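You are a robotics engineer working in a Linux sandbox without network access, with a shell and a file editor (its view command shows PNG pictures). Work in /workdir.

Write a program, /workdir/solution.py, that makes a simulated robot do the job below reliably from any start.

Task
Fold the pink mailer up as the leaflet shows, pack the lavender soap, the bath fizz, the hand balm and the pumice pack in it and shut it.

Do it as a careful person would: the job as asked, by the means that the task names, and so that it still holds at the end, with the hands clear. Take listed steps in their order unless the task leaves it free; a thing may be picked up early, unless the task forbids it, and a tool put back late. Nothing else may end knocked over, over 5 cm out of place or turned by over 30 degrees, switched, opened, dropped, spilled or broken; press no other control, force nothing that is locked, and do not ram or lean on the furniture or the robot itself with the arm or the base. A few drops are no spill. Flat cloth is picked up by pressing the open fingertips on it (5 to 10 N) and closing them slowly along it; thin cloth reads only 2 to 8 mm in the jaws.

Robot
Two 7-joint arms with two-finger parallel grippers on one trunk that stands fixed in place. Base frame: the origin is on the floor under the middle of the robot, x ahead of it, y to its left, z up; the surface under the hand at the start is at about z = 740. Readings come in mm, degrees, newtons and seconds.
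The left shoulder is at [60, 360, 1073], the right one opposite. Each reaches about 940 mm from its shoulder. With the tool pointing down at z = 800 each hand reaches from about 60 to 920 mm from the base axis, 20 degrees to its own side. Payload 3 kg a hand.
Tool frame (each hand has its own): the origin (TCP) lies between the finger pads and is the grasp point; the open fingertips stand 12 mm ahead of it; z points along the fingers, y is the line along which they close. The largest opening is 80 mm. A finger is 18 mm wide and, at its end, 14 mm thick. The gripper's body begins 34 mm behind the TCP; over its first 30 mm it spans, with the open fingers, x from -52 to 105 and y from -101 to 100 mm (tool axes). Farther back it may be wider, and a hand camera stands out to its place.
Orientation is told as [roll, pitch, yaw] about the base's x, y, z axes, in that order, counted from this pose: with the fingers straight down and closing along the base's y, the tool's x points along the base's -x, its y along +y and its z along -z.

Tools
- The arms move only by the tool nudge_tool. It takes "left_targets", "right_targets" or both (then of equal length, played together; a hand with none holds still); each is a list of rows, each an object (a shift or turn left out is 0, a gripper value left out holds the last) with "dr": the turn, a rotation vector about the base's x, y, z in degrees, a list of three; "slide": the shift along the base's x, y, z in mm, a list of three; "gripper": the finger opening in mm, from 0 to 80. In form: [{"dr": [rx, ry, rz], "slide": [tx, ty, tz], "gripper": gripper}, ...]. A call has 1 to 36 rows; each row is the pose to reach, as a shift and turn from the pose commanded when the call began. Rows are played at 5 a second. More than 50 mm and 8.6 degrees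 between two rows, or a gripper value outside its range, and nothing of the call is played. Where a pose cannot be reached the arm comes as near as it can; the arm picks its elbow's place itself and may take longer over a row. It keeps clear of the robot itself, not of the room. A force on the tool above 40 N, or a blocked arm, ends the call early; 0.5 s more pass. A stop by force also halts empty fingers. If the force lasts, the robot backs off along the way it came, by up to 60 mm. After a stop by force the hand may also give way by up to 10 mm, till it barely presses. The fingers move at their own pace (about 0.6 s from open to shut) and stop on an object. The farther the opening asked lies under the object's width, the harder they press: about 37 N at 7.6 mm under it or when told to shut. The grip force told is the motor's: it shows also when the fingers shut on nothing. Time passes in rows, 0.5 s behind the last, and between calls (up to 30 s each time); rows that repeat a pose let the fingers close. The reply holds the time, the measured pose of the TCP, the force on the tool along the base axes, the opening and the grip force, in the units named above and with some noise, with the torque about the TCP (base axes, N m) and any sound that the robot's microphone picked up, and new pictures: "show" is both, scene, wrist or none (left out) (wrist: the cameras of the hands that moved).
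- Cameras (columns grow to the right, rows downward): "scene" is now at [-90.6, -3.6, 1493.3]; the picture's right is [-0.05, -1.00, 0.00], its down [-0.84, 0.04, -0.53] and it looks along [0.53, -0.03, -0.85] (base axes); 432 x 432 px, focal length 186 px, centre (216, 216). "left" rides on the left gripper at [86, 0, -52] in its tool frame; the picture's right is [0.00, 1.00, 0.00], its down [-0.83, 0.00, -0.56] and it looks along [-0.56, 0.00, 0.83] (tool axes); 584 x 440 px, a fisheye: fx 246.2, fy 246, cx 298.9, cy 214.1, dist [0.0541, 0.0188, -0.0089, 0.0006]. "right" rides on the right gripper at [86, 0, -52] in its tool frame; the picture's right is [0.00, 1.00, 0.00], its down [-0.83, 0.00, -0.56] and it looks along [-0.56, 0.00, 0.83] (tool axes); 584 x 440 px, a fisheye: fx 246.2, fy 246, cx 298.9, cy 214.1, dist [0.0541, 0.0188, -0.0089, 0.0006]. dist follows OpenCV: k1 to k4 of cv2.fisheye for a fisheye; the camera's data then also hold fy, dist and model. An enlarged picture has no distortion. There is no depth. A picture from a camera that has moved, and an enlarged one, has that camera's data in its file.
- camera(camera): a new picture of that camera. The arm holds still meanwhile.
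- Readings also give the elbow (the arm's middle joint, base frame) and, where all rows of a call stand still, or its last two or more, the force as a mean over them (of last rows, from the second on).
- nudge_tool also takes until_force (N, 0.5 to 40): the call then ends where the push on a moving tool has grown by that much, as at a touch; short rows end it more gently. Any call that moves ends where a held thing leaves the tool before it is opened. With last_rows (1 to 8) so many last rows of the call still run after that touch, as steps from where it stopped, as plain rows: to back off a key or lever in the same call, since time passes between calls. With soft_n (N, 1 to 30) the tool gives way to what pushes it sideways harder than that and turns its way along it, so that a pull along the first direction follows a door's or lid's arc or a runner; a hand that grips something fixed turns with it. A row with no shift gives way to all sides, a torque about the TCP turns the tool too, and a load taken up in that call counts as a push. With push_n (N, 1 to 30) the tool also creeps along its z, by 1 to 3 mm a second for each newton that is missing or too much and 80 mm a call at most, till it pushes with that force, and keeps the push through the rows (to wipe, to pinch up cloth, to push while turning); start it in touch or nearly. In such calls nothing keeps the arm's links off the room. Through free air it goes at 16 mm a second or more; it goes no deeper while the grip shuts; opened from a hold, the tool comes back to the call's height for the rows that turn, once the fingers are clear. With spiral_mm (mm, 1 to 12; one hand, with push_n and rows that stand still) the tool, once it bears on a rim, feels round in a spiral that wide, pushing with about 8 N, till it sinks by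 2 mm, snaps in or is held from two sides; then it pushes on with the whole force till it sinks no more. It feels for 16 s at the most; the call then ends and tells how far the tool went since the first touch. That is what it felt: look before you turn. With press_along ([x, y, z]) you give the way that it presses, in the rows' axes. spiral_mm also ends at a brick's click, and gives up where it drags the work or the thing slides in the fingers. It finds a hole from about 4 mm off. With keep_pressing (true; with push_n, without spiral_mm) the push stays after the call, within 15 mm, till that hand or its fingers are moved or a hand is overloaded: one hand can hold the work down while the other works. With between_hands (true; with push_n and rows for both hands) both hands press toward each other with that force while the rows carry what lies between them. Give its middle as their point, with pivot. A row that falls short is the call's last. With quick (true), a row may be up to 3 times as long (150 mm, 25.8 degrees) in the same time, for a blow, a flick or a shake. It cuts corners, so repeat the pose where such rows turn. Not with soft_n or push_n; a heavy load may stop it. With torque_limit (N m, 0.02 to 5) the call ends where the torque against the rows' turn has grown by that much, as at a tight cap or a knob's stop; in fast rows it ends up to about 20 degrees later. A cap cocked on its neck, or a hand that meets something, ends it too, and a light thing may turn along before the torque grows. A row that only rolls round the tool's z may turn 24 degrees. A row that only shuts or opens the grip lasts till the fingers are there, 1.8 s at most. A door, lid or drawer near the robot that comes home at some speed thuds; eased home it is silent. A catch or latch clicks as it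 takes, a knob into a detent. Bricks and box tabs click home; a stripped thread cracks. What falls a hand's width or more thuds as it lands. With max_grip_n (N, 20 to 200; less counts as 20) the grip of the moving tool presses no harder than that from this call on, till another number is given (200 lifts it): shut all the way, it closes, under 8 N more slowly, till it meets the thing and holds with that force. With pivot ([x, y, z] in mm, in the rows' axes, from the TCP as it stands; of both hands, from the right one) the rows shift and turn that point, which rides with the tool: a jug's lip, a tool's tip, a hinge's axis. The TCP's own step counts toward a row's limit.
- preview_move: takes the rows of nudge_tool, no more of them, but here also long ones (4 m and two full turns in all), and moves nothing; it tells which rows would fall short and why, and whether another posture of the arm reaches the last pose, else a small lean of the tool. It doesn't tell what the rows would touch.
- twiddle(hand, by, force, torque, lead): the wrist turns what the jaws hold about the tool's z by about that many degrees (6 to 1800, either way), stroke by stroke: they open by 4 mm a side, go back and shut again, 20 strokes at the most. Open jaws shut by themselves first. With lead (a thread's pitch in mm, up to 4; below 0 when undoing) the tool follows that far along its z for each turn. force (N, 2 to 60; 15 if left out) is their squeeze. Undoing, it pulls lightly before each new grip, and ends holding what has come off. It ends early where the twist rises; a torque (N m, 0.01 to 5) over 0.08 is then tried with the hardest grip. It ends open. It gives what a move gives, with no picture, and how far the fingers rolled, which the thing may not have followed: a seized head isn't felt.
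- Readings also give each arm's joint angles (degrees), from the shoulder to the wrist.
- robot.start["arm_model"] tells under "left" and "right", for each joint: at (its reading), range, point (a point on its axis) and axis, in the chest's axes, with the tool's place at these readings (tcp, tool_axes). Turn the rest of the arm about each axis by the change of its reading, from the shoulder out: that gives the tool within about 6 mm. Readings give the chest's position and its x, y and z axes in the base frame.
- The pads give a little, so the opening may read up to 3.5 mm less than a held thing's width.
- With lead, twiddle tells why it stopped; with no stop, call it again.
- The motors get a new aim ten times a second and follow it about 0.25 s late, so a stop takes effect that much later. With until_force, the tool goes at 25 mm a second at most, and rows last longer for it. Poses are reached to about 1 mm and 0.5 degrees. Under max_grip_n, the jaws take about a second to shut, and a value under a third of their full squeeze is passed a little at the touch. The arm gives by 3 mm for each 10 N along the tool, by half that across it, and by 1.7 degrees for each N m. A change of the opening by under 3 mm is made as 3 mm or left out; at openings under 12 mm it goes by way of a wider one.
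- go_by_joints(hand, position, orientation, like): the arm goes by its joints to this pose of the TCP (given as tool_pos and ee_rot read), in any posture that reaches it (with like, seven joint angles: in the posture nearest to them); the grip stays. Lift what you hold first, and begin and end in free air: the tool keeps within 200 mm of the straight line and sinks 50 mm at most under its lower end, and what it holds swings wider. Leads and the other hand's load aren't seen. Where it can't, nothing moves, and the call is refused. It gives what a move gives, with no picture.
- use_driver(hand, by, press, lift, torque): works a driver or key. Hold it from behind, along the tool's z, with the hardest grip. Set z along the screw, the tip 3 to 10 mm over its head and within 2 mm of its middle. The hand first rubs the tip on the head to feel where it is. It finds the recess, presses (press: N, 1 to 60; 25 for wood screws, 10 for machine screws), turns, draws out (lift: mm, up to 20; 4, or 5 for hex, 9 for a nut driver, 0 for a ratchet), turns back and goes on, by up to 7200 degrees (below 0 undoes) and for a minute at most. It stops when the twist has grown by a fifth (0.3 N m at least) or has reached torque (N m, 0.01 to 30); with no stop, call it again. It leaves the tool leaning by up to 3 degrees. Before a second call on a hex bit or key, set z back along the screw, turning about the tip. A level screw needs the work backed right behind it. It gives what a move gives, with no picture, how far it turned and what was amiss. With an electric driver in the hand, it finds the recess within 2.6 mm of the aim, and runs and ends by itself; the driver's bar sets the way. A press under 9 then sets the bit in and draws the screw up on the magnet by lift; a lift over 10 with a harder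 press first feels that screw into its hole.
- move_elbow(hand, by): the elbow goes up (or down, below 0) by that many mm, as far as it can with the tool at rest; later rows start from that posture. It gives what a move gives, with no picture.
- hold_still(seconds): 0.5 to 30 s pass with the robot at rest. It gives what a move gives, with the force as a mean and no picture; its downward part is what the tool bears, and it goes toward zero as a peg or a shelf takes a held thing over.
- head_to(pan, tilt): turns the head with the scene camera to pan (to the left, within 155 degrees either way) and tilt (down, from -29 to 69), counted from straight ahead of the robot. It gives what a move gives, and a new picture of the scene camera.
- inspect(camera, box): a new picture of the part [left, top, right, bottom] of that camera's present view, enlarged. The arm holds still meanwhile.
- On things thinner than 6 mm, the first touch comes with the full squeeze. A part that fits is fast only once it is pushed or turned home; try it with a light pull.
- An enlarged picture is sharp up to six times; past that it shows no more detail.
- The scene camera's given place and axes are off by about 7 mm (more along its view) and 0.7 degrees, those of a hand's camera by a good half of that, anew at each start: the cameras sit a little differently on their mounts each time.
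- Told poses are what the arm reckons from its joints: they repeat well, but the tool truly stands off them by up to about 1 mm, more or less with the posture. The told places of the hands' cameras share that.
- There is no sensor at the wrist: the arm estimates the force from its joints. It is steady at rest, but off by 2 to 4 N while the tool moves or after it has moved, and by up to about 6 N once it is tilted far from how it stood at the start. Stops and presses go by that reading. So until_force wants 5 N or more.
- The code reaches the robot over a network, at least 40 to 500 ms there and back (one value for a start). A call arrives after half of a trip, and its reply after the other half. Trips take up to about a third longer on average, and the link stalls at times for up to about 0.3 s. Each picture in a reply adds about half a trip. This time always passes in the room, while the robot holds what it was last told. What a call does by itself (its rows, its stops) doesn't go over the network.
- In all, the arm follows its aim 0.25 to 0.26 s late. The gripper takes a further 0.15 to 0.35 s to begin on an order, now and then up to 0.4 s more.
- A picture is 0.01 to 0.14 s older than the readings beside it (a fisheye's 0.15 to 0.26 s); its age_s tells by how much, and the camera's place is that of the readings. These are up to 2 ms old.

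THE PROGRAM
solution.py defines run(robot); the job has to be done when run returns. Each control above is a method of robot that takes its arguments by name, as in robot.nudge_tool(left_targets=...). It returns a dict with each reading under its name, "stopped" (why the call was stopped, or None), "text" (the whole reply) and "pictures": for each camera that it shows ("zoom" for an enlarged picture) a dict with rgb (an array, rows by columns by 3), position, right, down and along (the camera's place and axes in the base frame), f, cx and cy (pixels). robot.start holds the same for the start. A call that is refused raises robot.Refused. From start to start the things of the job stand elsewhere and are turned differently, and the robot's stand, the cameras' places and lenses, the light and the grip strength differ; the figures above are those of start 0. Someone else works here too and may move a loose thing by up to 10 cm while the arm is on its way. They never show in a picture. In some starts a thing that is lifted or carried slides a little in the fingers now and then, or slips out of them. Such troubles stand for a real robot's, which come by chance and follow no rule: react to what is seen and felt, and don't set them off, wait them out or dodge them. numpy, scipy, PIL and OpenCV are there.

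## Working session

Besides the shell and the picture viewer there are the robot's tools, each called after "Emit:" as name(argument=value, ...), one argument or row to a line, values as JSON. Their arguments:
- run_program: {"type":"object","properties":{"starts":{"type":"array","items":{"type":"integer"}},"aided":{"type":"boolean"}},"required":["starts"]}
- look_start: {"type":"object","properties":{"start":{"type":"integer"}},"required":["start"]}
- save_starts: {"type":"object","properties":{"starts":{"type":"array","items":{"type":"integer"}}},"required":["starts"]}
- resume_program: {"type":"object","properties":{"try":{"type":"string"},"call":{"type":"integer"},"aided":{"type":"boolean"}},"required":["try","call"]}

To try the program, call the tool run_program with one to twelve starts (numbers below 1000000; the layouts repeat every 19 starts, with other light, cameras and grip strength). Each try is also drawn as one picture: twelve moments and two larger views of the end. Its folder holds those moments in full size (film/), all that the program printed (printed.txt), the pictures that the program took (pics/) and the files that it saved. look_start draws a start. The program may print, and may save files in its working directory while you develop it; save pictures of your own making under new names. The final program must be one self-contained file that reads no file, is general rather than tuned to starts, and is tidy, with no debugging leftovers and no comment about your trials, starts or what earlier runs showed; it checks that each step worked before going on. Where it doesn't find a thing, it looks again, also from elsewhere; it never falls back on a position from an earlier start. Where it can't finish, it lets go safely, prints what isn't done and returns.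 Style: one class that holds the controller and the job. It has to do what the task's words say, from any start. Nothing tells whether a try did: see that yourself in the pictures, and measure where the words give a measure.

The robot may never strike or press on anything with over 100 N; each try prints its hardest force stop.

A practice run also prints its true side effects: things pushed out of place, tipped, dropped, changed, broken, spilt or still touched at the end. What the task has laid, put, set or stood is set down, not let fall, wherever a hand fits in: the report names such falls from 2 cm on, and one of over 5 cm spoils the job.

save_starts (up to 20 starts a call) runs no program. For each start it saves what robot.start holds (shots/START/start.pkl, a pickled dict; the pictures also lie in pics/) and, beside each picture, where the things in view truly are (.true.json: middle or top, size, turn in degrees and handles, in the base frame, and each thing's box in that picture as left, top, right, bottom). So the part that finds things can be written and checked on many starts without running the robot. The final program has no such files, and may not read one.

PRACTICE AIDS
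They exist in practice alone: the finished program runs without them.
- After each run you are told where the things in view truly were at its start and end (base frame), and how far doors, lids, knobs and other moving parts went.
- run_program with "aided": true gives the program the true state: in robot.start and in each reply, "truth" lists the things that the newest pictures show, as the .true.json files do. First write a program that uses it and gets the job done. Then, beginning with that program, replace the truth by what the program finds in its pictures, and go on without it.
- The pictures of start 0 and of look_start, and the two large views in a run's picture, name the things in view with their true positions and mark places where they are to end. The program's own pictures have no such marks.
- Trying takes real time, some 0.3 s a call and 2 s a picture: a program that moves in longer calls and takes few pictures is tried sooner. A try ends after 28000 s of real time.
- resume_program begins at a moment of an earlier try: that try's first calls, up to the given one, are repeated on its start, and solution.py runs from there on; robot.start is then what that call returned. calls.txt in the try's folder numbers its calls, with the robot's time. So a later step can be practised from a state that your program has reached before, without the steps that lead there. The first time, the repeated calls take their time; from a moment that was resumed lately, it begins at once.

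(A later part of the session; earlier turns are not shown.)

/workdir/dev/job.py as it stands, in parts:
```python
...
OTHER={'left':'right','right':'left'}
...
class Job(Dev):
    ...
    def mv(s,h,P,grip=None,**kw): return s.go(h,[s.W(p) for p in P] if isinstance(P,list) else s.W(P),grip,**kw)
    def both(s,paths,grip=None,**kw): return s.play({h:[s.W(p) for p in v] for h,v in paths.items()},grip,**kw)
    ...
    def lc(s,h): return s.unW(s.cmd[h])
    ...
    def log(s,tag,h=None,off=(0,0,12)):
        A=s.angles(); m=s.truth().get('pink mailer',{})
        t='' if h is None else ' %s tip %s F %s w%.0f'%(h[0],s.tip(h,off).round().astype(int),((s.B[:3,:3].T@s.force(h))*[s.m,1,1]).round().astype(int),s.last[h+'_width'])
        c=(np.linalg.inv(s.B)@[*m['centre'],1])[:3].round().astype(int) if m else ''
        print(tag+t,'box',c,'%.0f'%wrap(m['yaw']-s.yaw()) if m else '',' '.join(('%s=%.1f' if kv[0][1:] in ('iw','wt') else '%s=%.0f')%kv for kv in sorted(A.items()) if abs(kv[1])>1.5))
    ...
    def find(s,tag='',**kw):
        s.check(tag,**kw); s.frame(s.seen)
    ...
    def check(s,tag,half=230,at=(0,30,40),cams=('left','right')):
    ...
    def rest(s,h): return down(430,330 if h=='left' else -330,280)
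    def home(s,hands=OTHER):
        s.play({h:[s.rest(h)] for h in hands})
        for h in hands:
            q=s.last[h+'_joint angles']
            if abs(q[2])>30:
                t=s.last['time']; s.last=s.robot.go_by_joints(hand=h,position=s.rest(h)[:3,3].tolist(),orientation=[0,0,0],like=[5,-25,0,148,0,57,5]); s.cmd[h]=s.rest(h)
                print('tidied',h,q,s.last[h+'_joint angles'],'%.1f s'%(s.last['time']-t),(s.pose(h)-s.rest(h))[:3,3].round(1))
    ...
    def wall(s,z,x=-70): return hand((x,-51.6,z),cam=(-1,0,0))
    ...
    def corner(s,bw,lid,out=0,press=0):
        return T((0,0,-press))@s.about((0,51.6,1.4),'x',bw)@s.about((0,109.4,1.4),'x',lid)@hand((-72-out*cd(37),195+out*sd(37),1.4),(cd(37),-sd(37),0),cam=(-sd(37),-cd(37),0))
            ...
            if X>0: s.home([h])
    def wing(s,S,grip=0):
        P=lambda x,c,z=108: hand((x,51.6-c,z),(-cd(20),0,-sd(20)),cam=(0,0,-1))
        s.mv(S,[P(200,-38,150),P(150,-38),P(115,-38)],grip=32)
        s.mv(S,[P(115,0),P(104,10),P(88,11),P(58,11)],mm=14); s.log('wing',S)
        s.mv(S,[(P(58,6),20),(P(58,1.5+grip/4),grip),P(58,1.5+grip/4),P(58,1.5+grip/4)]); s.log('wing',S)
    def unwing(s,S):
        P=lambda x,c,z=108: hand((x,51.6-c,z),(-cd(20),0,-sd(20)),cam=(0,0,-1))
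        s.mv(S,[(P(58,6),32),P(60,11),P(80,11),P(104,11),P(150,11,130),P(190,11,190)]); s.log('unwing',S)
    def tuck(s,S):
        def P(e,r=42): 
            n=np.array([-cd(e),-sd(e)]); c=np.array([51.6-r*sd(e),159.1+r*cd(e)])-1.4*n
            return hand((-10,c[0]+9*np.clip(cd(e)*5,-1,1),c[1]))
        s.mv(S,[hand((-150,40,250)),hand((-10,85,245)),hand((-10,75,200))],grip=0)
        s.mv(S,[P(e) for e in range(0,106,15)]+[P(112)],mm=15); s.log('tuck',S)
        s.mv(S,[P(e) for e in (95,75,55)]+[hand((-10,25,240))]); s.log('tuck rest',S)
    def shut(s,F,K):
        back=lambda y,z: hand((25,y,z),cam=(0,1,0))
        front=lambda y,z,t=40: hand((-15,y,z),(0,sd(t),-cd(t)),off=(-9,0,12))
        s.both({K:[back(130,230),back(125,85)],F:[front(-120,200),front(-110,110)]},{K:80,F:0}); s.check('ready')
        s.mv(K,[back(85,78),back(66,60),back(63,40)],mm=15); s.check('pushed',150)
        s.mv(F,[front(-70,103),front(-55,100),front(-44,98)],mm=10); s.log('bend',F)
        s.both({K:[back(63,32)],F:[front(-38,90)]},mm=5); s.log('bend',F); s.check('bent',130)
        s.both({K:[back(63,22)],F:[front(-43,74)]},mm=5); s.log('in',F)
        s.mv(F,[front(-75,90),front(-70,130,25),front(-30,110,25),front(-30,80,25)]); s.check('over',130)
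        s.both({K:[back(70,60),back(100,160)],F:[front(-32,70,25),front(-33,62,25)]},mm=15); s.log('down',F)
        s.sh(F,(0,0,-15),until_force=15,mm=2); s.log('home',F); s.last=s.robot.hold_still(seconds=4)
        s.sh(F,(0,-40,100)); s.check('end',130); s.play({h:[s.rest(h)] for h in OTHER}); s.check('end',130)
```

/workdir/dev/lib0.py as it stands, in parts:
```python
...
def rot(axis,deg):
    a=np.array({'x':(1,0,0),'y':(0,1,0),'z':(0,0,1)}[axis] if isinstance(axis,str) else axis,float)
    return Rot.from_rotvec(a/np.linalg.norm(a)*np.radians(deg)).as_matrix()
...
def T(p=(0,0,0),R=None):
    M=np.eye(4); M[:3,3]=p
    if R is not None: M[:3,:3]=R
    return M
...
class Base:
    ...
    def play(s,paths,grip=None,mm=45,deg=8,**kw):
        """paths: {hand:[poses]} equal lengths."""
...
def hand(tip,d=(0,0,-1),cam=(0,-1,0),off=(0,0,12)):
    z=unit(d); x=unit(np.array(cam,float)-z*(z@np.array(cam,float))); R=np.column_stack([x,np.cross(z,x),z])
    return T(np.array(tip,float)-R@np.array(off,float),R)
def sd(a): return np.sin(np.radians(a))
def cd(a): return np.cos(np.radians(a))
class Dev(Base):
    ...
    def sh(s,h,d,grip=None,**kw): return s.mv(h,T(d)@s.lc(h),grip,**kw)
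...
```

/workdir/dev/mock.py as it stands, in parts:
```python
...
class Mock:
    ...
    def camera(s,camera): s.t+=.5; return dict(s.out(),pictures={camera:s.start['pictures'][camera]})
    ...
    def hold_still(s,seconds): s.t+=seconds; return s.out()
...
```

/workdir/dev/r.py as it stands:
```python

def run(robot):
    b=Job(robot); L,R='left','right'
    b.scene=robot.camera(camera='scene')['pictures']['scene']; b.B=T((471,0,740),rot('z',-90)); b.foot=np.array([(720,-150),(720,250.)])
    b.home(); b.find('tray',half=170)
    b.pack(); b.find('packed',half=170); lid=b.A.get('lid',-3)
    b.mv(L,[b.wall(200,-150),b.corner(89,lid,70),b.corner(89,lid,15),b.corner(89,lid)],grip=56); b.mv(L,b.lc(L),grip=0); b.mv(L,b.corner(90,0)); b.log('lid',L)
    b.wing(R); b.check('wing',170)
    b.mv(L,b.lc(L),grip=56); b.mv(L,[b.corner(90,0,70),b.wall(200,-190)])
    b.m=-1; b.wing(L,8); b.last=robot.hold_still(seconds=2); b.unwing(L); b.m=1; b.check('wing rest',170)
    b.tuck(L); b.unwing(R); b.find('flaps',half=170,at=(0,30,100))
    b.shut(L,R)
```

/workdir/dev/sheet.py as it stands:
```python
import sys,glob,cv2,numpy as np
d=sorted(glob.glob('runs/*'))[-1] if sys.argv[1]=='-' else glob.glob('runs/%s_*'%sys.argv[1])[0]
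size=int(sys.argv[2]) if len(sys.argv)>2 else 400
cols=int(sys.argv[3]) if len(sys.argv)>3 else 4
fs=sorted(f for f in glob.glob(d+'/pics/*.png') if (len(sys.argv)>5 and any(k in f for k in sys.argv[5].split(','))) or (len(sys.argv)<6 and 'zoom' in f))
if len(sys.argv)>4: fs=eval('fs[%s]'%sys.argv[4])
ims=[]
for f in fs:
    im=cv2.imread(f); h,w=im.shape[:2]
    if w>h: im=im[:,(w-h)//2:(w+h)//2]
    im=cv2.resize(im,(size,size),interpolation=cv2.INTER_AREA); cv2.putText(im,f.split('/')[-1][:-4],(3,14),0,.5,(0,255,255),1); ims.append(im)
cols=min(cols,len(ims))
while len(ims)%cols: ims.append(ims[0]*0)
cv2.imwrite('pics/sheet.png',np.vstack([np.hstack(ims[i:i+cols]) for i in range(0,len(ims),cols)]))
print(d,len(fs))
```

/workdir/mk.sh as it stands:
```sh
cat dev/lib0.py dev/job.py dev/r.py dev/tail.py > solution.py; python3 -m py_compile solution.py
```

View /workdir/pics/leaf.png

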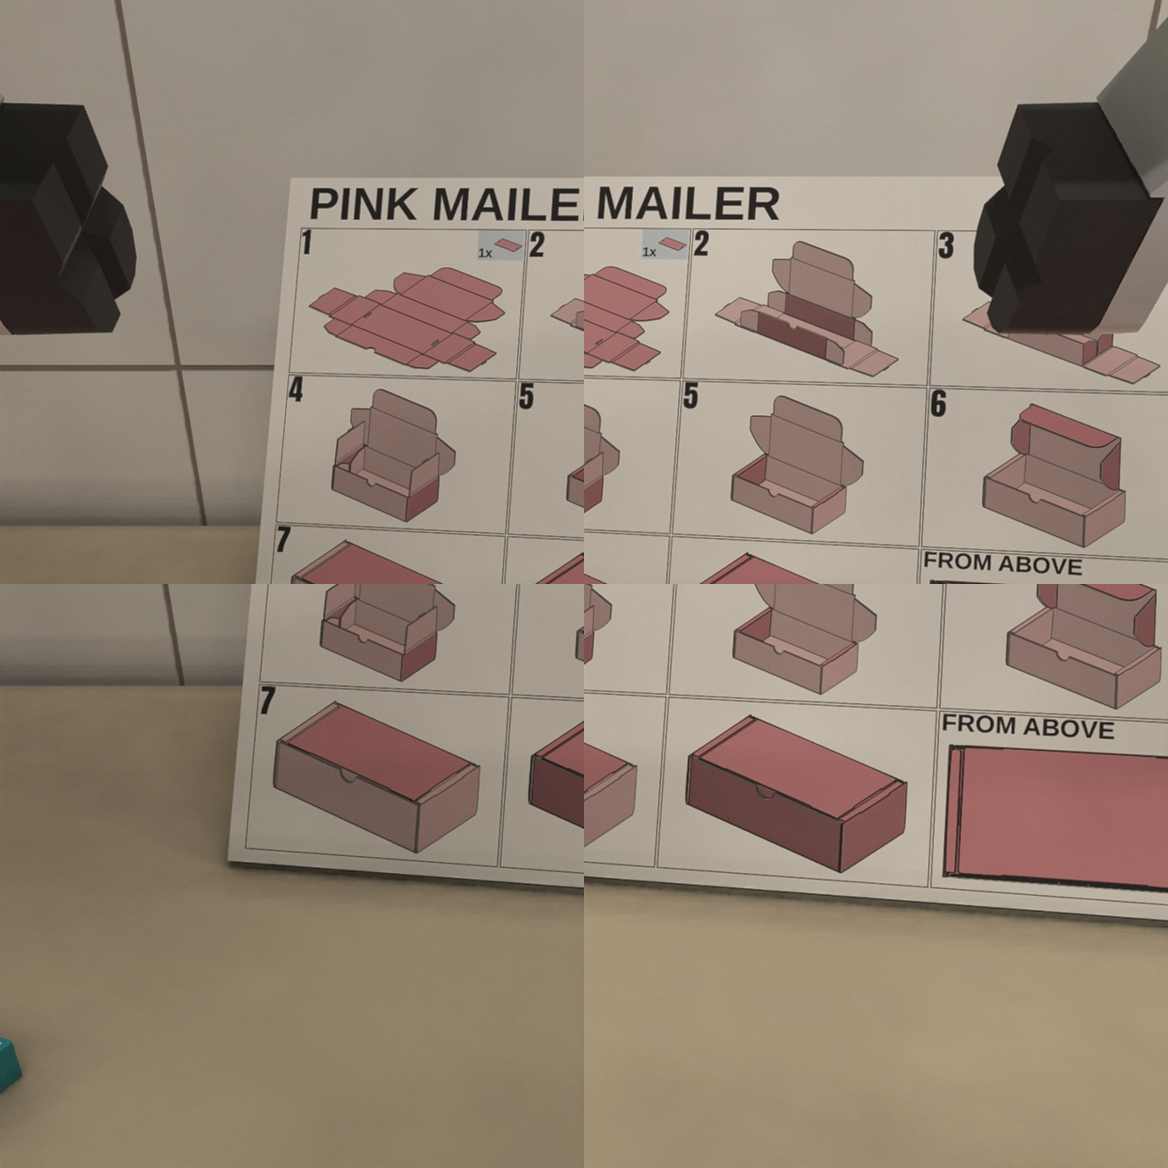

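```bash
cd /workdir; python3 - <<'E'
import pickle,cv2,numpy as np
d=pickle.load(open('runs/056_start11/c09_flaps.pkl','rb'))
for k,v in d['truth'].items(): print(k,{a:b for a,b in v.items() if a not in('name','box')})
ims=[cv2.resize(p['rgb'],(584,440)) for p in d['pics'].values()]
print([p['rgb'].shape for p in d['pics'].values()])
cv2.imwrite('pics/a.png',np.hstack(ims)[...,::-1])
E
```

```text
pink mailer {'centre': [474.0, 4.0, 741.0], 'size': [196.0, 103.0, 3.0], 'yaw': -93.0, 'tilt': 0, 'foot_top_z': [740.0, 743.0]}
lavender soap {'centre': [464.0, 39.0, 752.0], 'size': [70.0, 44.0, 18.0], 'yaw': 176.0, 'tilt': 0, 'foot_top_z': [743.0, 761.0]}
pink mailer inside {'top': [478.0, 4.0, 743.0], 'size': [152.0, 76.0], 'yaw': -93.0}
bath fizz {'centre': [461.0, -28.0, 752.0], 'size': [62.0, 40.0, 18.0], 'yaw': -5.0, 'tilt': 0, 'foot_top_z': [743.0, 761.0]}
hand balm {'centre': [464.0, 39.0, 770.0], 'size': [72.0, 30.0, 18.0], 'yaw': 175.0, 'tilt': 0, 'foot_top_z': [761.0, 779.0]}
pumice pack {'centre': [461.0, -29.0, 770.0], 'size': [60.0, 36.0, 18.0], 'yaw': 175.0, 'tilt': 0, 'foot_top_z': [761.0, 779.0]}
pink mailer tuck flap {'centre': [509.0, 2.0, 915.0], 'handles': [[495.0, 3.0, 926.0]], 'moves': 'turns', 'axis': [-0.05, -1.0, 0.0], 'pivot': [529.0, 1.0, 899.0], 'now': 54.5, 'shut_open': [90.0, 0.0]}
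pink mailer lid {'centre': [527.0, 1.0, 849.0], 'moves': 'turns', 'axis': [-0.05, -1.0, 0.0], 'pivot': [525.0, 1.0, 799.0], 'now': -2.8, 'shut_open': [90.0, 0.0]}
pink mailer right lid wing {'centre': [502.0, -80.0, 851.0], 'handles': [[483.0, -74.0, 862.0]], 'moves': 'turns', 'axis': [-0.04, 0.0, -1.0], 'pivot': [522.0, -86.0, 848.0], 'now': 103.6, 'shut_open': [90.0, 0.0]}
pink mailer left lid wing {'centre': [511.0, 85.0, 851.0], 'handles': [[491.0, 83.0, 862.0]], 'moves': 'turns', 'axis': [0.04, 0.0, 1.0], 'pivot': [532.0, 88.0, 848.0], 'now': 100.3, 'shut_open': [90.0, 0.0]}
pink mailer right wall top {'centre': [469.0, -91.0, 800.0], 'moves': 'turns', 'axis': [-1.0, 0.05, 0.0], 'pivot': [468.0, -95.0, 799.0], 'now': 90.0, 'shut_open': [90.0, 0.0]}
pink mailer right outer wall {'centre': [468.0, -94.0, 771.0], 'moves': 'turns', 'axis': [-1.0, 0.05, 0.0], 'pivot': [468.0, -94.0, 741.0], 'now': 89.5, 'shut_open': [90.0, 0.0]}
pink mailer right inner wall {'centre': [469.0, -87.0, 771.0], 'handles': [[469.0, -87.0, 750.0]], 'moves': 'turns', 'axis': [-1.0, 0.05, 0.0], 'pivot': [469.0, -88.0, 800.0], 'now': 89.3, 'shut_open': [90.0, 0.0]}
pink mailer right front ear {'centre': [439.0, -89.0, 769.0], 'handles': [[456.0, -90.0, 766.0]], 'moves': 'turns', 'axis': [-0.01, 0.0, 1.0], 'pivot': [417.0, -88.0, 771.0], 'now': 89.4, 'shut_open': [90.0, 0.0]}
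pink mailer left wall top {'centre': [479.0, 99.0, 799.0], 'moves': 'turns', 'axis': [1.0, -0.05, 0.0], 'pivot': [479.0, 103.0, 799.0], 'now': 90.5, 'shut_open': [90.0, 0.0]}
pink mailer back wall {'centre': [525.0, 1.0, 771.0], 'moves': 'turns', 'axis': [-0.05, -1.0, 0.0], 'pivot': [525.0, 1.0, 741.0], 'now': 90.4, 'shut_open': [90.0, 0.0]}
[(432, 432, 3), (440, 584, 3), (440, 584, 3)]
```

View /workdir/pics/a.png

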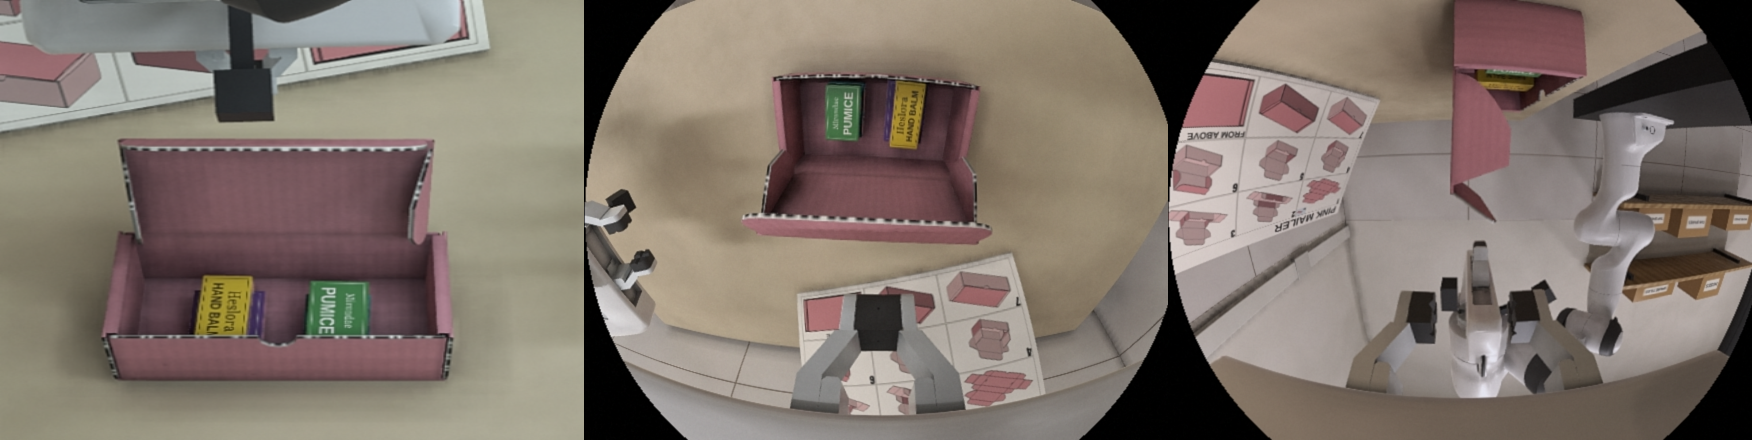

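```bash
cd /workdir; python3 - <<'E'
s=open('dev/job.py').read()
i=s.index("    def wing(s,S,grip=0):"); j=s.index("    def tuck(s,S):"); k=s.index("    def shut(s,F,K):")
new_w='''    def wing(s,S,grip=0):
        P=lambda x,c,z=108: hand((x,51.6-c,z),(-cd(20),0,-sd(20)),cam=(0,0,-1))
        s.mv(S,[P(200,-45,150),P(150,-45),P(115,-45)],grip=44); s.log('behind',S)
        s.mv(S,[P(115,-8)],mm=14); s.log('wing',S)
        s.mv(S,[P(104,2)],mm=14); s.log('wing',S); s.check('w1',170,cams=())
        s.mv(S,[P(88,3)],mm=14); s.log('wing',S); s.check('w2',170,cams=())
        s.mv(S,[P(58,3)],mm=14); s.log('wing',S); s.check('w3',170,cams=())
        s.mv(S,[(P(58,3),24),(P(58,1.5+grip/4),grip),P(58,1.5+grip/4),P(58,1.5+grip/4)]); s.log('wing',S)
    def unwing(s,S):
        P=lambda x,c,z=108: hand((x,51.6-c,z),(-cd(20),0,-sd(20)),cam=(0,0,-1))
        s.mv(S,[(P(58,3),44),P(60,5),P(80,5),P(104,5),P(150,5,130),P(190,5,190)]); s.log('unwing',S)
'''
new_s='''    def shut(s,F,K):
        X=-30; gap=36
        def V(lid,tuck,tilt,r=30,gap=gap,lift=0):
            a=lid+tuck; c=np.array([51.6-99.7*sd(lid)-r*sd(a)+1.4*cd(a),59.2+99.7*cd(lid)+r*cd(a)+1.4*sd(a)+lift])
            return hand((X,*c),(0,sd(tilt),-cd(tilt)),cam=(-1,0,0),off=(0,-gap/2-14*(a<90+tilt),12)) if a>=90+tilt else hand((X,c[0]-14*sd(a),c[1]+14*cd(a)),(0,sd(tilt),-cd(tilt)),cam=(-1,0,0),off=(0,-gap/2-14,12))
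        stop=lambda y,z=48,x=10,t=35: hand((x,y,z),(0,-sd(t),-cd(t)),cam=(0,1,0),off=(-9,0,12))
        def top(lid,tilt,r=76,g=58,dz=0): return hand((X,51.6-r*sd(lid)+1.4*cd(lid),59.2+r*cd(lid)+1.4*sd(lid)+dz),(0,sd(tilt),-cd(tilt)),cam=(-1,0,0),off=(0,g/2,12)),g
        s.both({F:[V(-3,54,10,lift=60),V(-3,54,10,lift=12)],K:[stop(70,200,260,10),stop(75,110,230)]},{K:80,F:gap}); s.log('ready',F)
        s.mv(F,[V(-3,54,10),V(8,59,12),V(18,62,15),V(28,64,19),V(36,66,22)],mm=8); s.log('lid 36',F); s.check('lid36',170)
        s.mv(K,[stop(75,52,150),stop(70,50),stop(54)],mm=25); s.log('stop',K)
        s.mv(F,[V(42,78,23),V(47,92,24)],mm=8); s.log('tuck 92',F)
        s.mv(F,[V(51,108,25)],mm=5); s.log('tuck 108',F); s.check('tuck108',150)
        s.mv(F,[V(59,108,30),V(67,106,35)],mm=5); s.log('in',F); s.check('in',150)
        s.mv(F,[top(68,33),top(68,33),top(74,22),top(81,10),top(87,0)],mm=6); s.log('down',F); s.check('down',150)
        s.mv(F,top(90,0,dz=-8)[0],until_force=20,mm=2); s.log('home',F); s.last=s.robot.hold_still(seconds=3); s.log('home',F)
        s.both({F:[T((0,0,60))@s.lc(F)],K:[stop(75,60)]},mm=10); s.check('end',130); s.last=s.robot.hold_still(seconds=5); s.check('end',130)
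'''
open('dev/job.py','w').write(s[:i]+new_w+s[j:k]+new_s)
open('dev/r.py','w').write('''
def run(robot):
    b=Job(robot); L,R='left','right'
    b.scene=robot.camera(camera='scene')['pictures']['scene']; b.B=T((469,1,740),rot('z',-90)); b.foot=np.array([(720,-150),(720,250.)])
    b.mv(L,b.lc(L),grip=56); b.mv(L,[b.corner(90,0,70),b.wall(200,-190)]); b.log('left off',R)
    b.m=-1; b.wing(L,8); b.last=robot.hold_still(seconds=2); b.unwing(L); b.m=1; b.check('wing rest',170)
    b.tuck(L); b.unwing(R); b.home(); b.find('flaps',half=170,at=(0,30,100))
    b.shut(L,R)
''')
E
sh mk.sh; python3 dev/mock.py -90 400; rm -f c*.pkl
```

```text
mock ok: 54 calls, 86 s
```

Emit:
resume_program(
  try="056_start11",
  call=198,
  aided=true,
)

```text
start 11: the program ran to its end; ended at 510 s after 48 calls; force stops 0; side effects: gift box lid is still touched; picture: runs/057_start11/film.png
truly, at the start (base frame, mm): pink mailer middle [482.0, -4.0, 741.0], turned -88.0 degrees; lavender soap middle [384.0, 219.0, 749.0], turned 143.0 degrees; pink mailer inside top [486.0, -4.0, 743.0], turned -88.0 degrees; bath fizz middle [403.0, 371.0, 749.0], turned -88.0 degrees; hand balm middle [430.0, -338.0, 749.0], turned -157.0 degrees; pumice pack middle [571.0, -418.0, 749.0], turned -167.0 degrees; pink mailer right inner wall middle [488.0, -195.0, 741.0], turned to -0.0 degrees (shut 90.0, open 0.0); pink mailer right wall top middle [487.0, -164.0, 741.0], turned to -0.0 degrees (shut 90.0, open 0.0); pink mailer right outer wall middle [486.0, -132.0, 741.0], turned to -0.0 degrees (shut 90.0, open 0.0); pink mailer left inner wall middle [476.0, 187.0, 741.0], turned to -0.0 degrees (shut 90.0, open 0.0); pink mailer left wall top middle [477.0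, 156.0, 741.0], turned to -0.0 degrees (shut 90.0, open 0.0); pink mailer right back ear middle [565.0, -119.0, 741.0], turned to 0.0 degrees (shut 90.0, open 0.0); pink mailer right front ear middle [407.0, -124.0, 741.0], turned to -0.0 degrees (shut 90.0, open 0.0); pink mailer left back ear middle [558.0, 116.0, 741.0], turned to 0.0 degrees (shut 90.0, open 0.0); pink mailer left outer wall middle [478.0, 123.0, 741.0], turned to -0.0 degrees (shut 90.0, open 0.0); pink mailer left lid wing middle [639.0, 109.0, 741.0], turned to 0.0 degrees (shut 90.0, open 0.0)
truly, at the end (base frame, mm): pink mailer middle [476.0, 5.0, 741.0], turned -94.0 degrees; pink mailer back wall middle [527.0, 2.0, 771.0], turned to 91.3 degrees (shut 90.0, open 0.0); pink mailer tuck flap middle [407.0, 10.0, 803.0], turned to 42.0 degrees (shut 90.0, open 0.0); pink mailer front wall middle [425.0, 9.0, 770.0], turned to 90.7 degrees (shut 90.0, open 0.0); pink mailer lid middle [477.0, 5.0, 808.0], turned to 78.7 degrees (shut 90.0, open 0.0); pink mailer left lid wing middle [479.0, 89.0, 788.0], turned to 98.4 degrees (shut 90.0, open 0.0); pink mailer left wall top middle [483.0, 100.0, 800.0], turned to 90.4 degrees (shut 90.0, open 0.0); pink mailer left front ear middle [454.0, 102.0, 769.0], turned to 89.4 degrees (shut 90.0, open 0.0); pink mailer left inner wall middle [483.0, 96.0, 771.0], turned to 88.8 degrees (shut 90.0, open 0.0); pink mailer left outer wall middle [483.0, 104.0, 771.0], turned to 89.5 degrees (shut 90.0, open 0.0); pink mailer right lid wing middle [468.0, -76.0, 788.0], turned to 103.3 degrees (shut 90.0, open 0.0); pink mailer right inner wall middle [470.0, -86.0, 771.0], turned to 89.3 degrees (shut 90.0, open 0.0); pink mailer right wall top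 middle [470.0, -90.0, 800.0], turned to 90.0 degrees (shut 90.0, open 0.0); pink mailer right outer wall middle [469.0, -93.0, 771.0], turned to 89.5 degrees (shut 90.0, open 0.0); mailer leaflet middle [845.0, 68.0, 873.0], turned -75.0 degrees
truly, parts that move: pink mailer right inner wall turns from 90 (shut) to 0 (open) degrees: -0 at the start, -0 to 89.3 on the way, 89.3 at the end; pink mailer right wall top turns from 90 (shut) to 0 (open) degrees: -0 at the start, -0 to 90.2 on the way, 90 at the end; pink mailer right outer wall turns from 90 (shut) to 0 (open) degrees: -0 at the start, -0 to 89.5 on the way, 89.5 at the end; pink mailer left inner wall turns from 90 (shut) to 0 (open) degrees: -0 at the start, -0 to 88.8 on the way, 88.8 at the end; pink mailer left wall top turns from 90 (shut) to 0 (open) degrees: -0 at the start, -0 to 90.7 on the way, 90.4 at the end; pink mailer right back ear turns from 90 (shut) to 0 (open) degrees: 0 at the start, 0 to 0 on the way, 0 at the end; pink mailer right front ear turns from 90 (shut) to 0 (open) degrees: -0 at the start, -0 to 89.4 on the way, 89.4 at the end; pink mailer left back ear turns from 90 (shut) to 0 (open) degrees: 0 at the start, 0 to 89.4 on the way, 89.4 at the end
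  47 191] F [-2  0  0] w44 box [-4  5  1] -3 bw=90 fw=90 lid=-3 llw=98 lwt=90.5 riw=89.2 rlw=104 row=90 rwt=90.1 tf=55
tidied left [47.3, -37.7, -41.3, 152.3, -27.3, 60.7, 26.5] [4.8, -28.7, -0.1, 153.5, -0.3, 55.2, 4.8] 2.3 s [ 0.2  0.4 -0.1]
# flaps t=471 [474.0, 5.0, 741.0] -93.0 0 lid=-3 liw=89 llw=98 low=90 lwt=90 riw=89 rlw=104 row=90 rwt=90 tf=55
ready l tip [-30  55 205] F [1 2 2] w36 box [0 0 1] 0 bw=90 lid=-3 liw=88.8 llw=98 lwt=90.5 riw=89.2 rlw=104 row=90 rwt=90.1 tf=55
lid 36 l tip [-30 -21 145] F [-1  2  4] w36 box [-1 -5  1] 1 bw=91 fw=90 lid=26 liw=88.8 llw=98 low=90 lwt=90.5 rlw=103 rwt=90.1 tf=82
# lid36 t=484 [469.0, 7.0, 741.0] -92.0 0 bw=91 fw=90 lfe=89 lid=26 liw=89 llw=98 low=90 lwt=90 rlw=103 rwt=90 tf=82
stop r tip [ 9 61 43] F [2 2 0] w80 box [-1 -5  1] 1 bw=91 fw=90 lid=26 llw=98 lwt=90.5 riw=89.2 rlw=103 row=90 rwt=90.1 tf=82
tuck 92 l tip [-29 -30 120] F [ -4 -16  20] w34 box [-1  3  7] -1 bw=90 fw=90 lid=54 llw=98 lwt=90.5 riw=89.3 rlw=103 row=90 rwt=90.0 tf=70
tuck 108 l tip [-28 -30 110] F [ -4 -24  21] w34 box [ 1  3 13] -2 bw=89 fw=90 lfe=89 lid=66 llw=98 lwt=90.5 riw=89.3 rlw=103 rwt=90.0 tf=70
# tuck108 t=493 [477.0, 4.0, 753.0] -95.0 13 bw=89 fw=90 lfe=89 lid=66 liw=89 llw=98 lwt=90 riw=89 rlw=103 rwt=90 tf=70
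in l tip [-29 -32  80] F [ 2 -3  5] w37 box [0 4 1] -2 bw=91 fw=91 lfe=89 lid=67 liw=88.8 llw=98 low=90 lwt=90.4 riw=89.3 rlw=103 tf=94
# in t=496 [478.0, 5.0, 741.0] -95.0 0 bw=91 fw=91 lfe=89 lid=67 liw=89 llw=98 low=90 lwt=90 riw=89 rlw=103 rwt=90 tf=94
down l tip [-30 -53  65] F [0 1 4] w58 box [0 2 1] -1 bw=91 fw=91 lfe=89 lid=85 llw=98 low=90 lwt=90.4 riw=89.3 rlw=103 rwt=90.0 tf=54
# down t=501 [476.0, 5.0, 741.0] -94.0 0 bw=91 fw=91 lfe=89 lid=84 liw=89 llw=98 low=90 lwt=90 riw=89 rlw=103 rwt=90 tf=54
home l tip [-29 -53  63] F [0 0 7] w58 box [0 2 1] -1 bw=91 fw=91 lfe=89 lid=86 liw=88.8 llw=98 low=90 lwt=90.4 riw=89.3 rlw=103 rwt=90.0 tf=41
home l tip [-29 -53  63] F [1 0 5] w58 box [0 2 1] -1 bw=91 fw=91 lfe=89 lid=86 liw=88.8 llw=98 low=90 lwt=90.4 riw=89.3 rlw=103 rwt=90.0 tf=41
  note: left hand out of reach, approached as far as the arm can: row 2 (row 2: the arm would meet the other arm; short by 9.0 mm and 0.0 degrees)
 left [423.1, 37.7, 825.6] [2.1, -0.1, -93.4] err [0. 0. 0.] F [-0.4, -0.8, 2.9] w 57.6
 right [549.2, -8.5, 796.6] [-0.4, -35.1, 176.2] err [0. 0. 0.] F [0.5, -2.0, -0.5] w 79.8
[15.4, 18.2, 23.5, 140.4, -21.9, 22.6, -35.4] [52.4, 53.3, -29.6, 84.4, 40.8, 84.5, -167.1]
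ABORT short
```

```bash
cd /workdir; head -32 runs/057_start11/printed.txt; cat runs/057_start11/calls.txt | tail -50 | tr '\n' ';'; python3 dev/sheet.py - 400 4
```

```text
left off r tip [ 59  50 108] F [0 0 0] w6 box [-2  4  2] -3 bw=90 fw=90 rfe=89 riw=89.2 rlw=172 row=90 rwt=90.1
behind l tip [124  98 108] F [17  1  2] w44 box [ 5 10  1] -5 bw=90 lbe=89 llw=11 lwt=90.6 riw=89.2 rlw=172 row=90 rwt=90.1
wing l tip [115  60 108] F [-1  1  1] w44 box [-4  8  2] -6 lbe=89 liw=88.7 llw=64 low=90 lwt=90.6 riw=89.2 rlw=172 row=90 rwt=90.1
wing l tip [104  49 107] F [0 2 1] w44 box [-3  6  2] -4 lbe=89 liw=88.7 llw=77 low=90 lwt=90.6 riw=89.2 rlw=172 row=90 rwt=90.1
# w1 t=437 [475.0, 4.0, 742.0] -94.0 0 lbe=89 liw=89 llw=78 low=90 lwt=91 riw=89 rlw=172 row=90 rwt=90
wing l tip [ 89  48 108] F [0 1 3] w44 box [-3  6  2] -4 lbe=89 liw=88.7 llw=97 low=90 lwt=90.6 riw=89.2 rlw=172 row=90 rwt=90.1
# w2 t=439 [475.0, 4.0, 742.0] -94.0 0 lbe=89 liw=89 llw=97 low=90 lwt=91 riw=89 rlw=172 row=90 rwt=90
wing l tip [ 58  47 107] F [-1 -1  2] w44 box [-3  7  2] -4 lbe=89 liw=88.7 llw=134 low=90 lwt=90.6 riw=89.2 rlw=172 row=90 rwt=90.1
# w3 t=441 [476.0, 5.0, 742.0] -94.0 0 lbe=89 liw=89 llw=133 low=90 lwt=91 riw=89 rlw=172 row=90 rwt=90
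wing l tip [ 59  49 108] F [-2  4  2] w8 box [0 0 2] 0 lbe=89 liw=88.8 llw=171 low=90 lwt=90.5 riw=89.2 rlw=172 row=90 rwt=90.1
unwing l tip [190  45 189] F [-1  1  2] w44 box [-2  4  2] -2 bw=91 fw=90 llw=98 rfe=89 riw=89.2 rlw=172 row=90 rwt=90.1
# wing rest t=450 [473.0, 4.0, 741.0] -92.0 0 bw=91 fw=90 llw=98 lwt=90 rfe=89 riw=89 rlw=172 row=90 rwt=90
tuck l tip [ -9   2 147] F [1 1 5] w0 box [-2  3  2] -1 bw=91 fw=90 llw=98 lwt=90.5 riw=89.2 rlw=172 row=90 rwt=90.1 tf=108
tuck rest l tip [-10  24 240] F [-1  0  2] w0 box [-4  5  2] -3 bw=90 fw=90 llw=98 lwt=90.5 riw=89.2 rlw=172 row=90 rwt=90.1 tf=55
unwing r tip [189  47 191] F [-2  0  0] w44 box [-4  5  1] -3 bw=90 fw=90 lid=-3 llw=98 lwt=90.5 riw=89.2 rlw=104 row=90 rwt=90.1 tf=55
tidied left [47.3, -37.7, -41.3, 152.3, -27.3, 60.7, 26.5] [4.8, -28.7, -0.1, 153.5, -0.3, 55.2, 4.8] 2.3 s [ 0.2  0.4 -0.1]
# flaps t=471 [474.0, 5.0, 741.0] -93.0 0 lid=-3 liw=89 llw=98 low=90 lwt=90 riw=89 rlw=104 row=90 rwt=90 tf=55
ready l tip [-30  55 205] F [1 2 2] w36 box [0 0 1] 0 bw=90 lid=-3 liw=88.8 llw=98 lwt=90.5 riw=89.2 rlw=104 row=90 rwt=90.1 tf=55
lid 36 l tip [-30 -21 145] F [-1  2  4] w36 box [-1 -5  1] 1 bw=91 fw=90 lid=26 liw=88.8 llw=98 low=90 lwt=90.5 rlw=103 rwt=90.1 tf=82
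# lid36 t=484 [469.0, 7.0, 741.0] -92.0 0 bw=91 fw=90 lfe=89 lid=26 liw=89 llw=98 low=90 lwt=90 rlw=103 rwt=90 tf=82
stop r tip [ 9 61 43] F [2 2 0] w80 box [-1 -5  1] 1 bw=91 fw=90 lid=26 llw=98 lwt=90.5 riw=89.2 rlw=103 row=90 rwt=90.1 tf=82
tuck 92 l tip [-29 -30 120] F [ -4 -16  20] w34 box [-1  3  7] -1 bw=90 fw=90 lid=54 llw=98 lwt=90.5 riw=89.3 rlw=103 row=90 rwt=90.0 tf=70
tuck 108 l tip [-28 -30 110] F [ -4 -24  21] w34 box [ 1  3 13] -2 bw=89 fw=90 lfe=89 lid=66 llw=98 lwt=90.5 riw=89.3 rlw=103 rwt=90.0 tf=70
# tuck108 t=493 [477.0, 4.0, 753.0] -95.0 13 bw=89 fw=90 lfe=89 lid=66 liw=89 llw=98 lwt=90 riw=89 rlw=103 rwt=90 tf=70
in l tip [-29 -32  80] F [ 2 -3  5] w37 box [0 4 1] -2 bw=91 fw=91 lfe=89 lid=67 liw=88.8 llw=98 low=90 lwt=90.4 riw=89.3 rlw=103 tf=94
# in t=496 [478.0, 5.0, 741.0] -95.0 0 bw=91 fw=91 lfe=89 lid=67 liw=89 llw=98 low=90 lwt=90 riw=89 rlw=103 rwt=90 tf=94
down l tip [-30 -53  65] F [0 1 4] w58 box [0 2 1] -1 bw=91 fw=91 lfe=89 lid=85 llw=98 low=90 lwt=90.4 riw=89.3 rlw=103 rwt=90.0 tf=54
# down t=501 [476.0, 5.0, 741.0] -94.0 0 bw=91 fw=91 lfe=89 lid=84 liw=89 llw=98 low=90 lwt=90 riw=89 rlw=103 rwt=90 tf=54
home l tip [-29 -53  63] F [0 0 7] w58 box [0 2 1] -1 bw=91 fw=91 lfe=89 lid=86 liw=88.8 llw=98 low=90 lwt=90.4 riw=89.3 rlw=103 rwt=90.0 tf=41
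home l tip [-29 -53  63] F [1 0 5] w58 box [0 2 1] -1 bw=91 fw=91 lfe=89 lid=86 liw=88.8 llw=98 low=90 lwt=90.4 riw=89.3 rlw=103 rwt=90.0 tf=41
  note: left hand out of reach, approached as far as the arm can: row 2 (row 2: the arm would meet the other arm; short by 9.0 mm and 0.0 degrees)
 left [423.1, 37.7, 825.6] [2.1, -0.1, -93.4] err [0. 0. 0.] F [-0.4, -0.8, 2.9] w 57.6
197 425.1 s nudge_tool;198 426.7 s nudge_tool;199 427.1 s camera;200 428.7 s nudge_tool;201 431.3 s nudge_tool;202 434.6 s nudge_tool;203 436.1 s nudge_tool;204 437.4 s nudge_tool;205 437.8 s inspect;206 439.1 s nudge_tool;207 439.6 s inspect;208 441.4 s nudge_tool;209 441.7 s inspect;210 444.5 s nudge_tool;211 447.4 s hold_still;212 450.2 s nudge_tool;213 450.5 s inspect;214 451.1 s camera;215 451.7 s camera;216 456.9 s nudge_tool;217 459.8 s nudge_tool;218 461.6 s nudge_tool;219 464.9 s nudge_tool;220 468.8 s nudge_tool;221 471.1 s go_by_joints;222 471.4 s inspect;223 471.9 s camera;224 472.5 s camera;225 479.7 s nudge_tool;226 483.8 s nudge_tool;227 484.1 s inspect;228 484.6 s camera;229 485.1 s camera;230 489.3 s nudge_tool;231 491.2 s nudge_tool;232 492.7 s nudge_tool;233 493.1 s inspect;234 493.6 s camera;235 494.1 s camera;236 496.3 s nudge_tool;237 496.7 s inspect;238 497.2 s camera;239 497.7 s camera;240 500.8 s nudge_tool;241 501.1 s inspect;242 501.8 s camera;243 502.3 s camera;244 504.9 s nudge_tool;245 508.7 s hold_still;246 510.0 s nudge_tool;runs/057_start11 9
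```

View /workdir/pics/sheet.png

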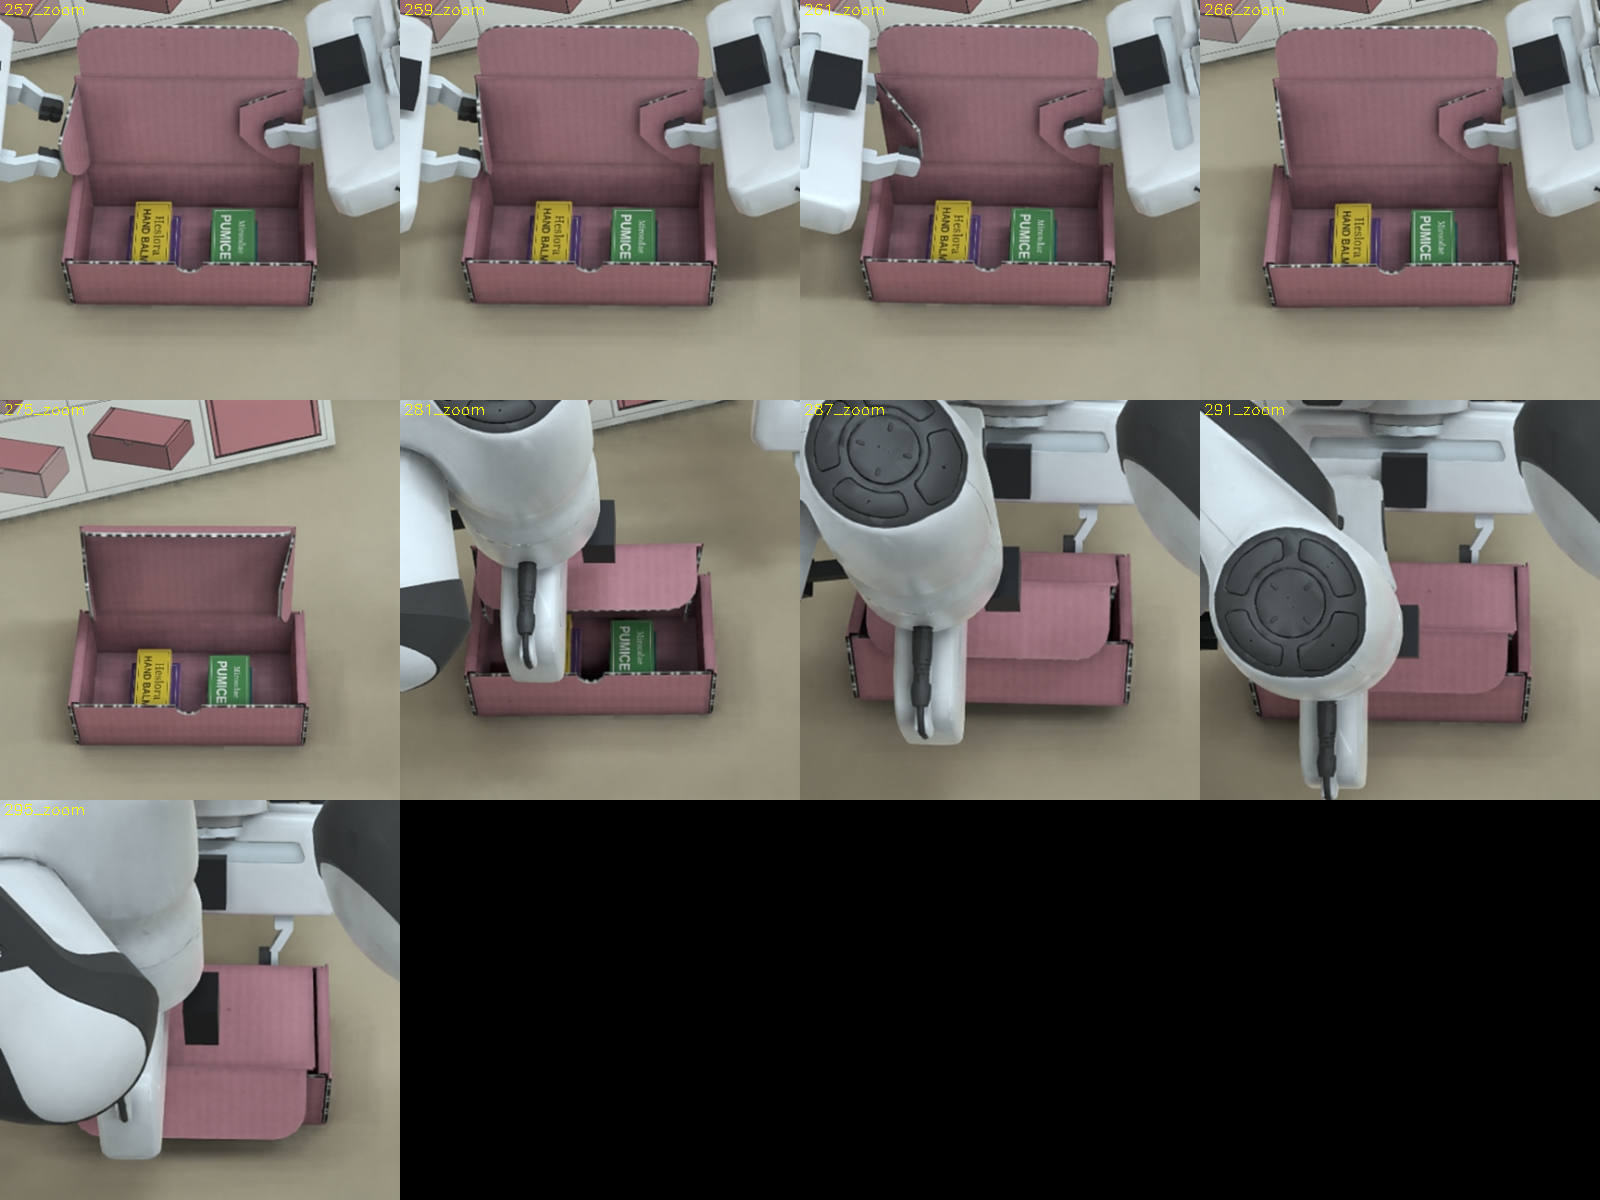

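```bash
cd /workdir; python3 - <<'E'
s=open('dev/job.py').read()
k=s.index("    def shut(s,F,K):")
new_s='''    def shut(s,F,K):
        X=-30
        def V(lid,tuck,tilt,gap,r=30,lift=0):
            a=lid+tuck; c=np.array([51.6-99.7*sd(lid)-r*sd(a)+1.4*cd(a),59.2+99.7*cd(lid)+r*cd(a)+1.4*sd(a)+lift])
            if a<90+tilt: c+=[0,14*cd(a)/sd(a)]
            return hand((X,*c),(0,sd(tilt),-cd(tilt)),cam=(-1,0,0),off=(0,-gap/2,12)),gap
        stop=lambda y,z=48,x=10,t=38: hand((x,y,z),(0,-sd(t),-cd(t)),cam=(0,1,0),off=(-9,0,12))
        def top(lid,tilt,r=76,g=58,dz=0): return hand((X,51.6-r*sd(lid)+1.4*cd(lid),59.2+r*cd(lid)+1.4*sd(lid)+dz),(0,sd(tilt),-cd(tilt)),cam=(-1,0,0),off=(0,g/2,12)),g
        s.both({F:[V(-3,54,0,60,20,50),V(-3,54,0,60,20,10)],K:[stop(70,200,260,10),stop(75,110,230)]},{K:80}); s.log('ready',F)
        s.mv(F,[V(-3,54,0,60,20),V(5,66,0,60,24),V(13,76,0,60,28)],mm=8); s.log('lid 13',F)
        s.mv(F,[V(22,85,0,56),V(30,92,0,50)],mm=8); s.log('lid 30',F)
        s.mv(F,[V(38,96,8,42)],mm=8); s.log('lid 38',F); s.check('lid38',170)
        s.mv(K,[stop(75,52,150),stop(70,50),stop(54)],mm=25); s.log('stop',K)
        s.mv(F,[V(45,104,10,40),V(51,109,12,41)],mm=5); s.log('tuck 109',F); s.check('tuck109',150)
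        s.mv(F,[V(59,109,20,41),V(67,106,28,40)],mm=5); s.log('in',F); s.check('in',150)
        s.mv(K,[stop(70,50),stop(85,70,200)],mm=25)
        s.mv(F,[top(68,28),top(68,28),top(74,20),top(81,10),top(87,0)],mm=6); s.log('down',F); s.check('down',150)
        s.mv(F,top(90,0,dz=-8)[0],until_force=20,mm=2); s.log('home',F); s.last=s.robot.hold_still(seconds=3); s.log('home',F)
        s.sh(F,(0,0,60),mm=10); s.log('off',F); s.play({h:[s.rest(h)] for h in OTHER}); s.check('end',130); s.last=s.robot.hold_still(seconds=10); s.check('end',130)
'''
open('dev/job.py','w').write(s[:k]+new_s)
open('dev/r.py','w').write('''
def run(robot):
    b=Job(robot); L,R='left','right'
    b.scene=robot.camera(camera='scene')['pictures']['scene']; b.B=T((474,5,740),rot('z',-93)); b.foot=np.array([(720,-150),(720,250.)])
    b.shut(L,R)
''')
E
sh mk.sh; python3 dev/mock.py -90 400; rm -f c*.pkl
```

```text
mock ok: 33 calls, 56 s
```

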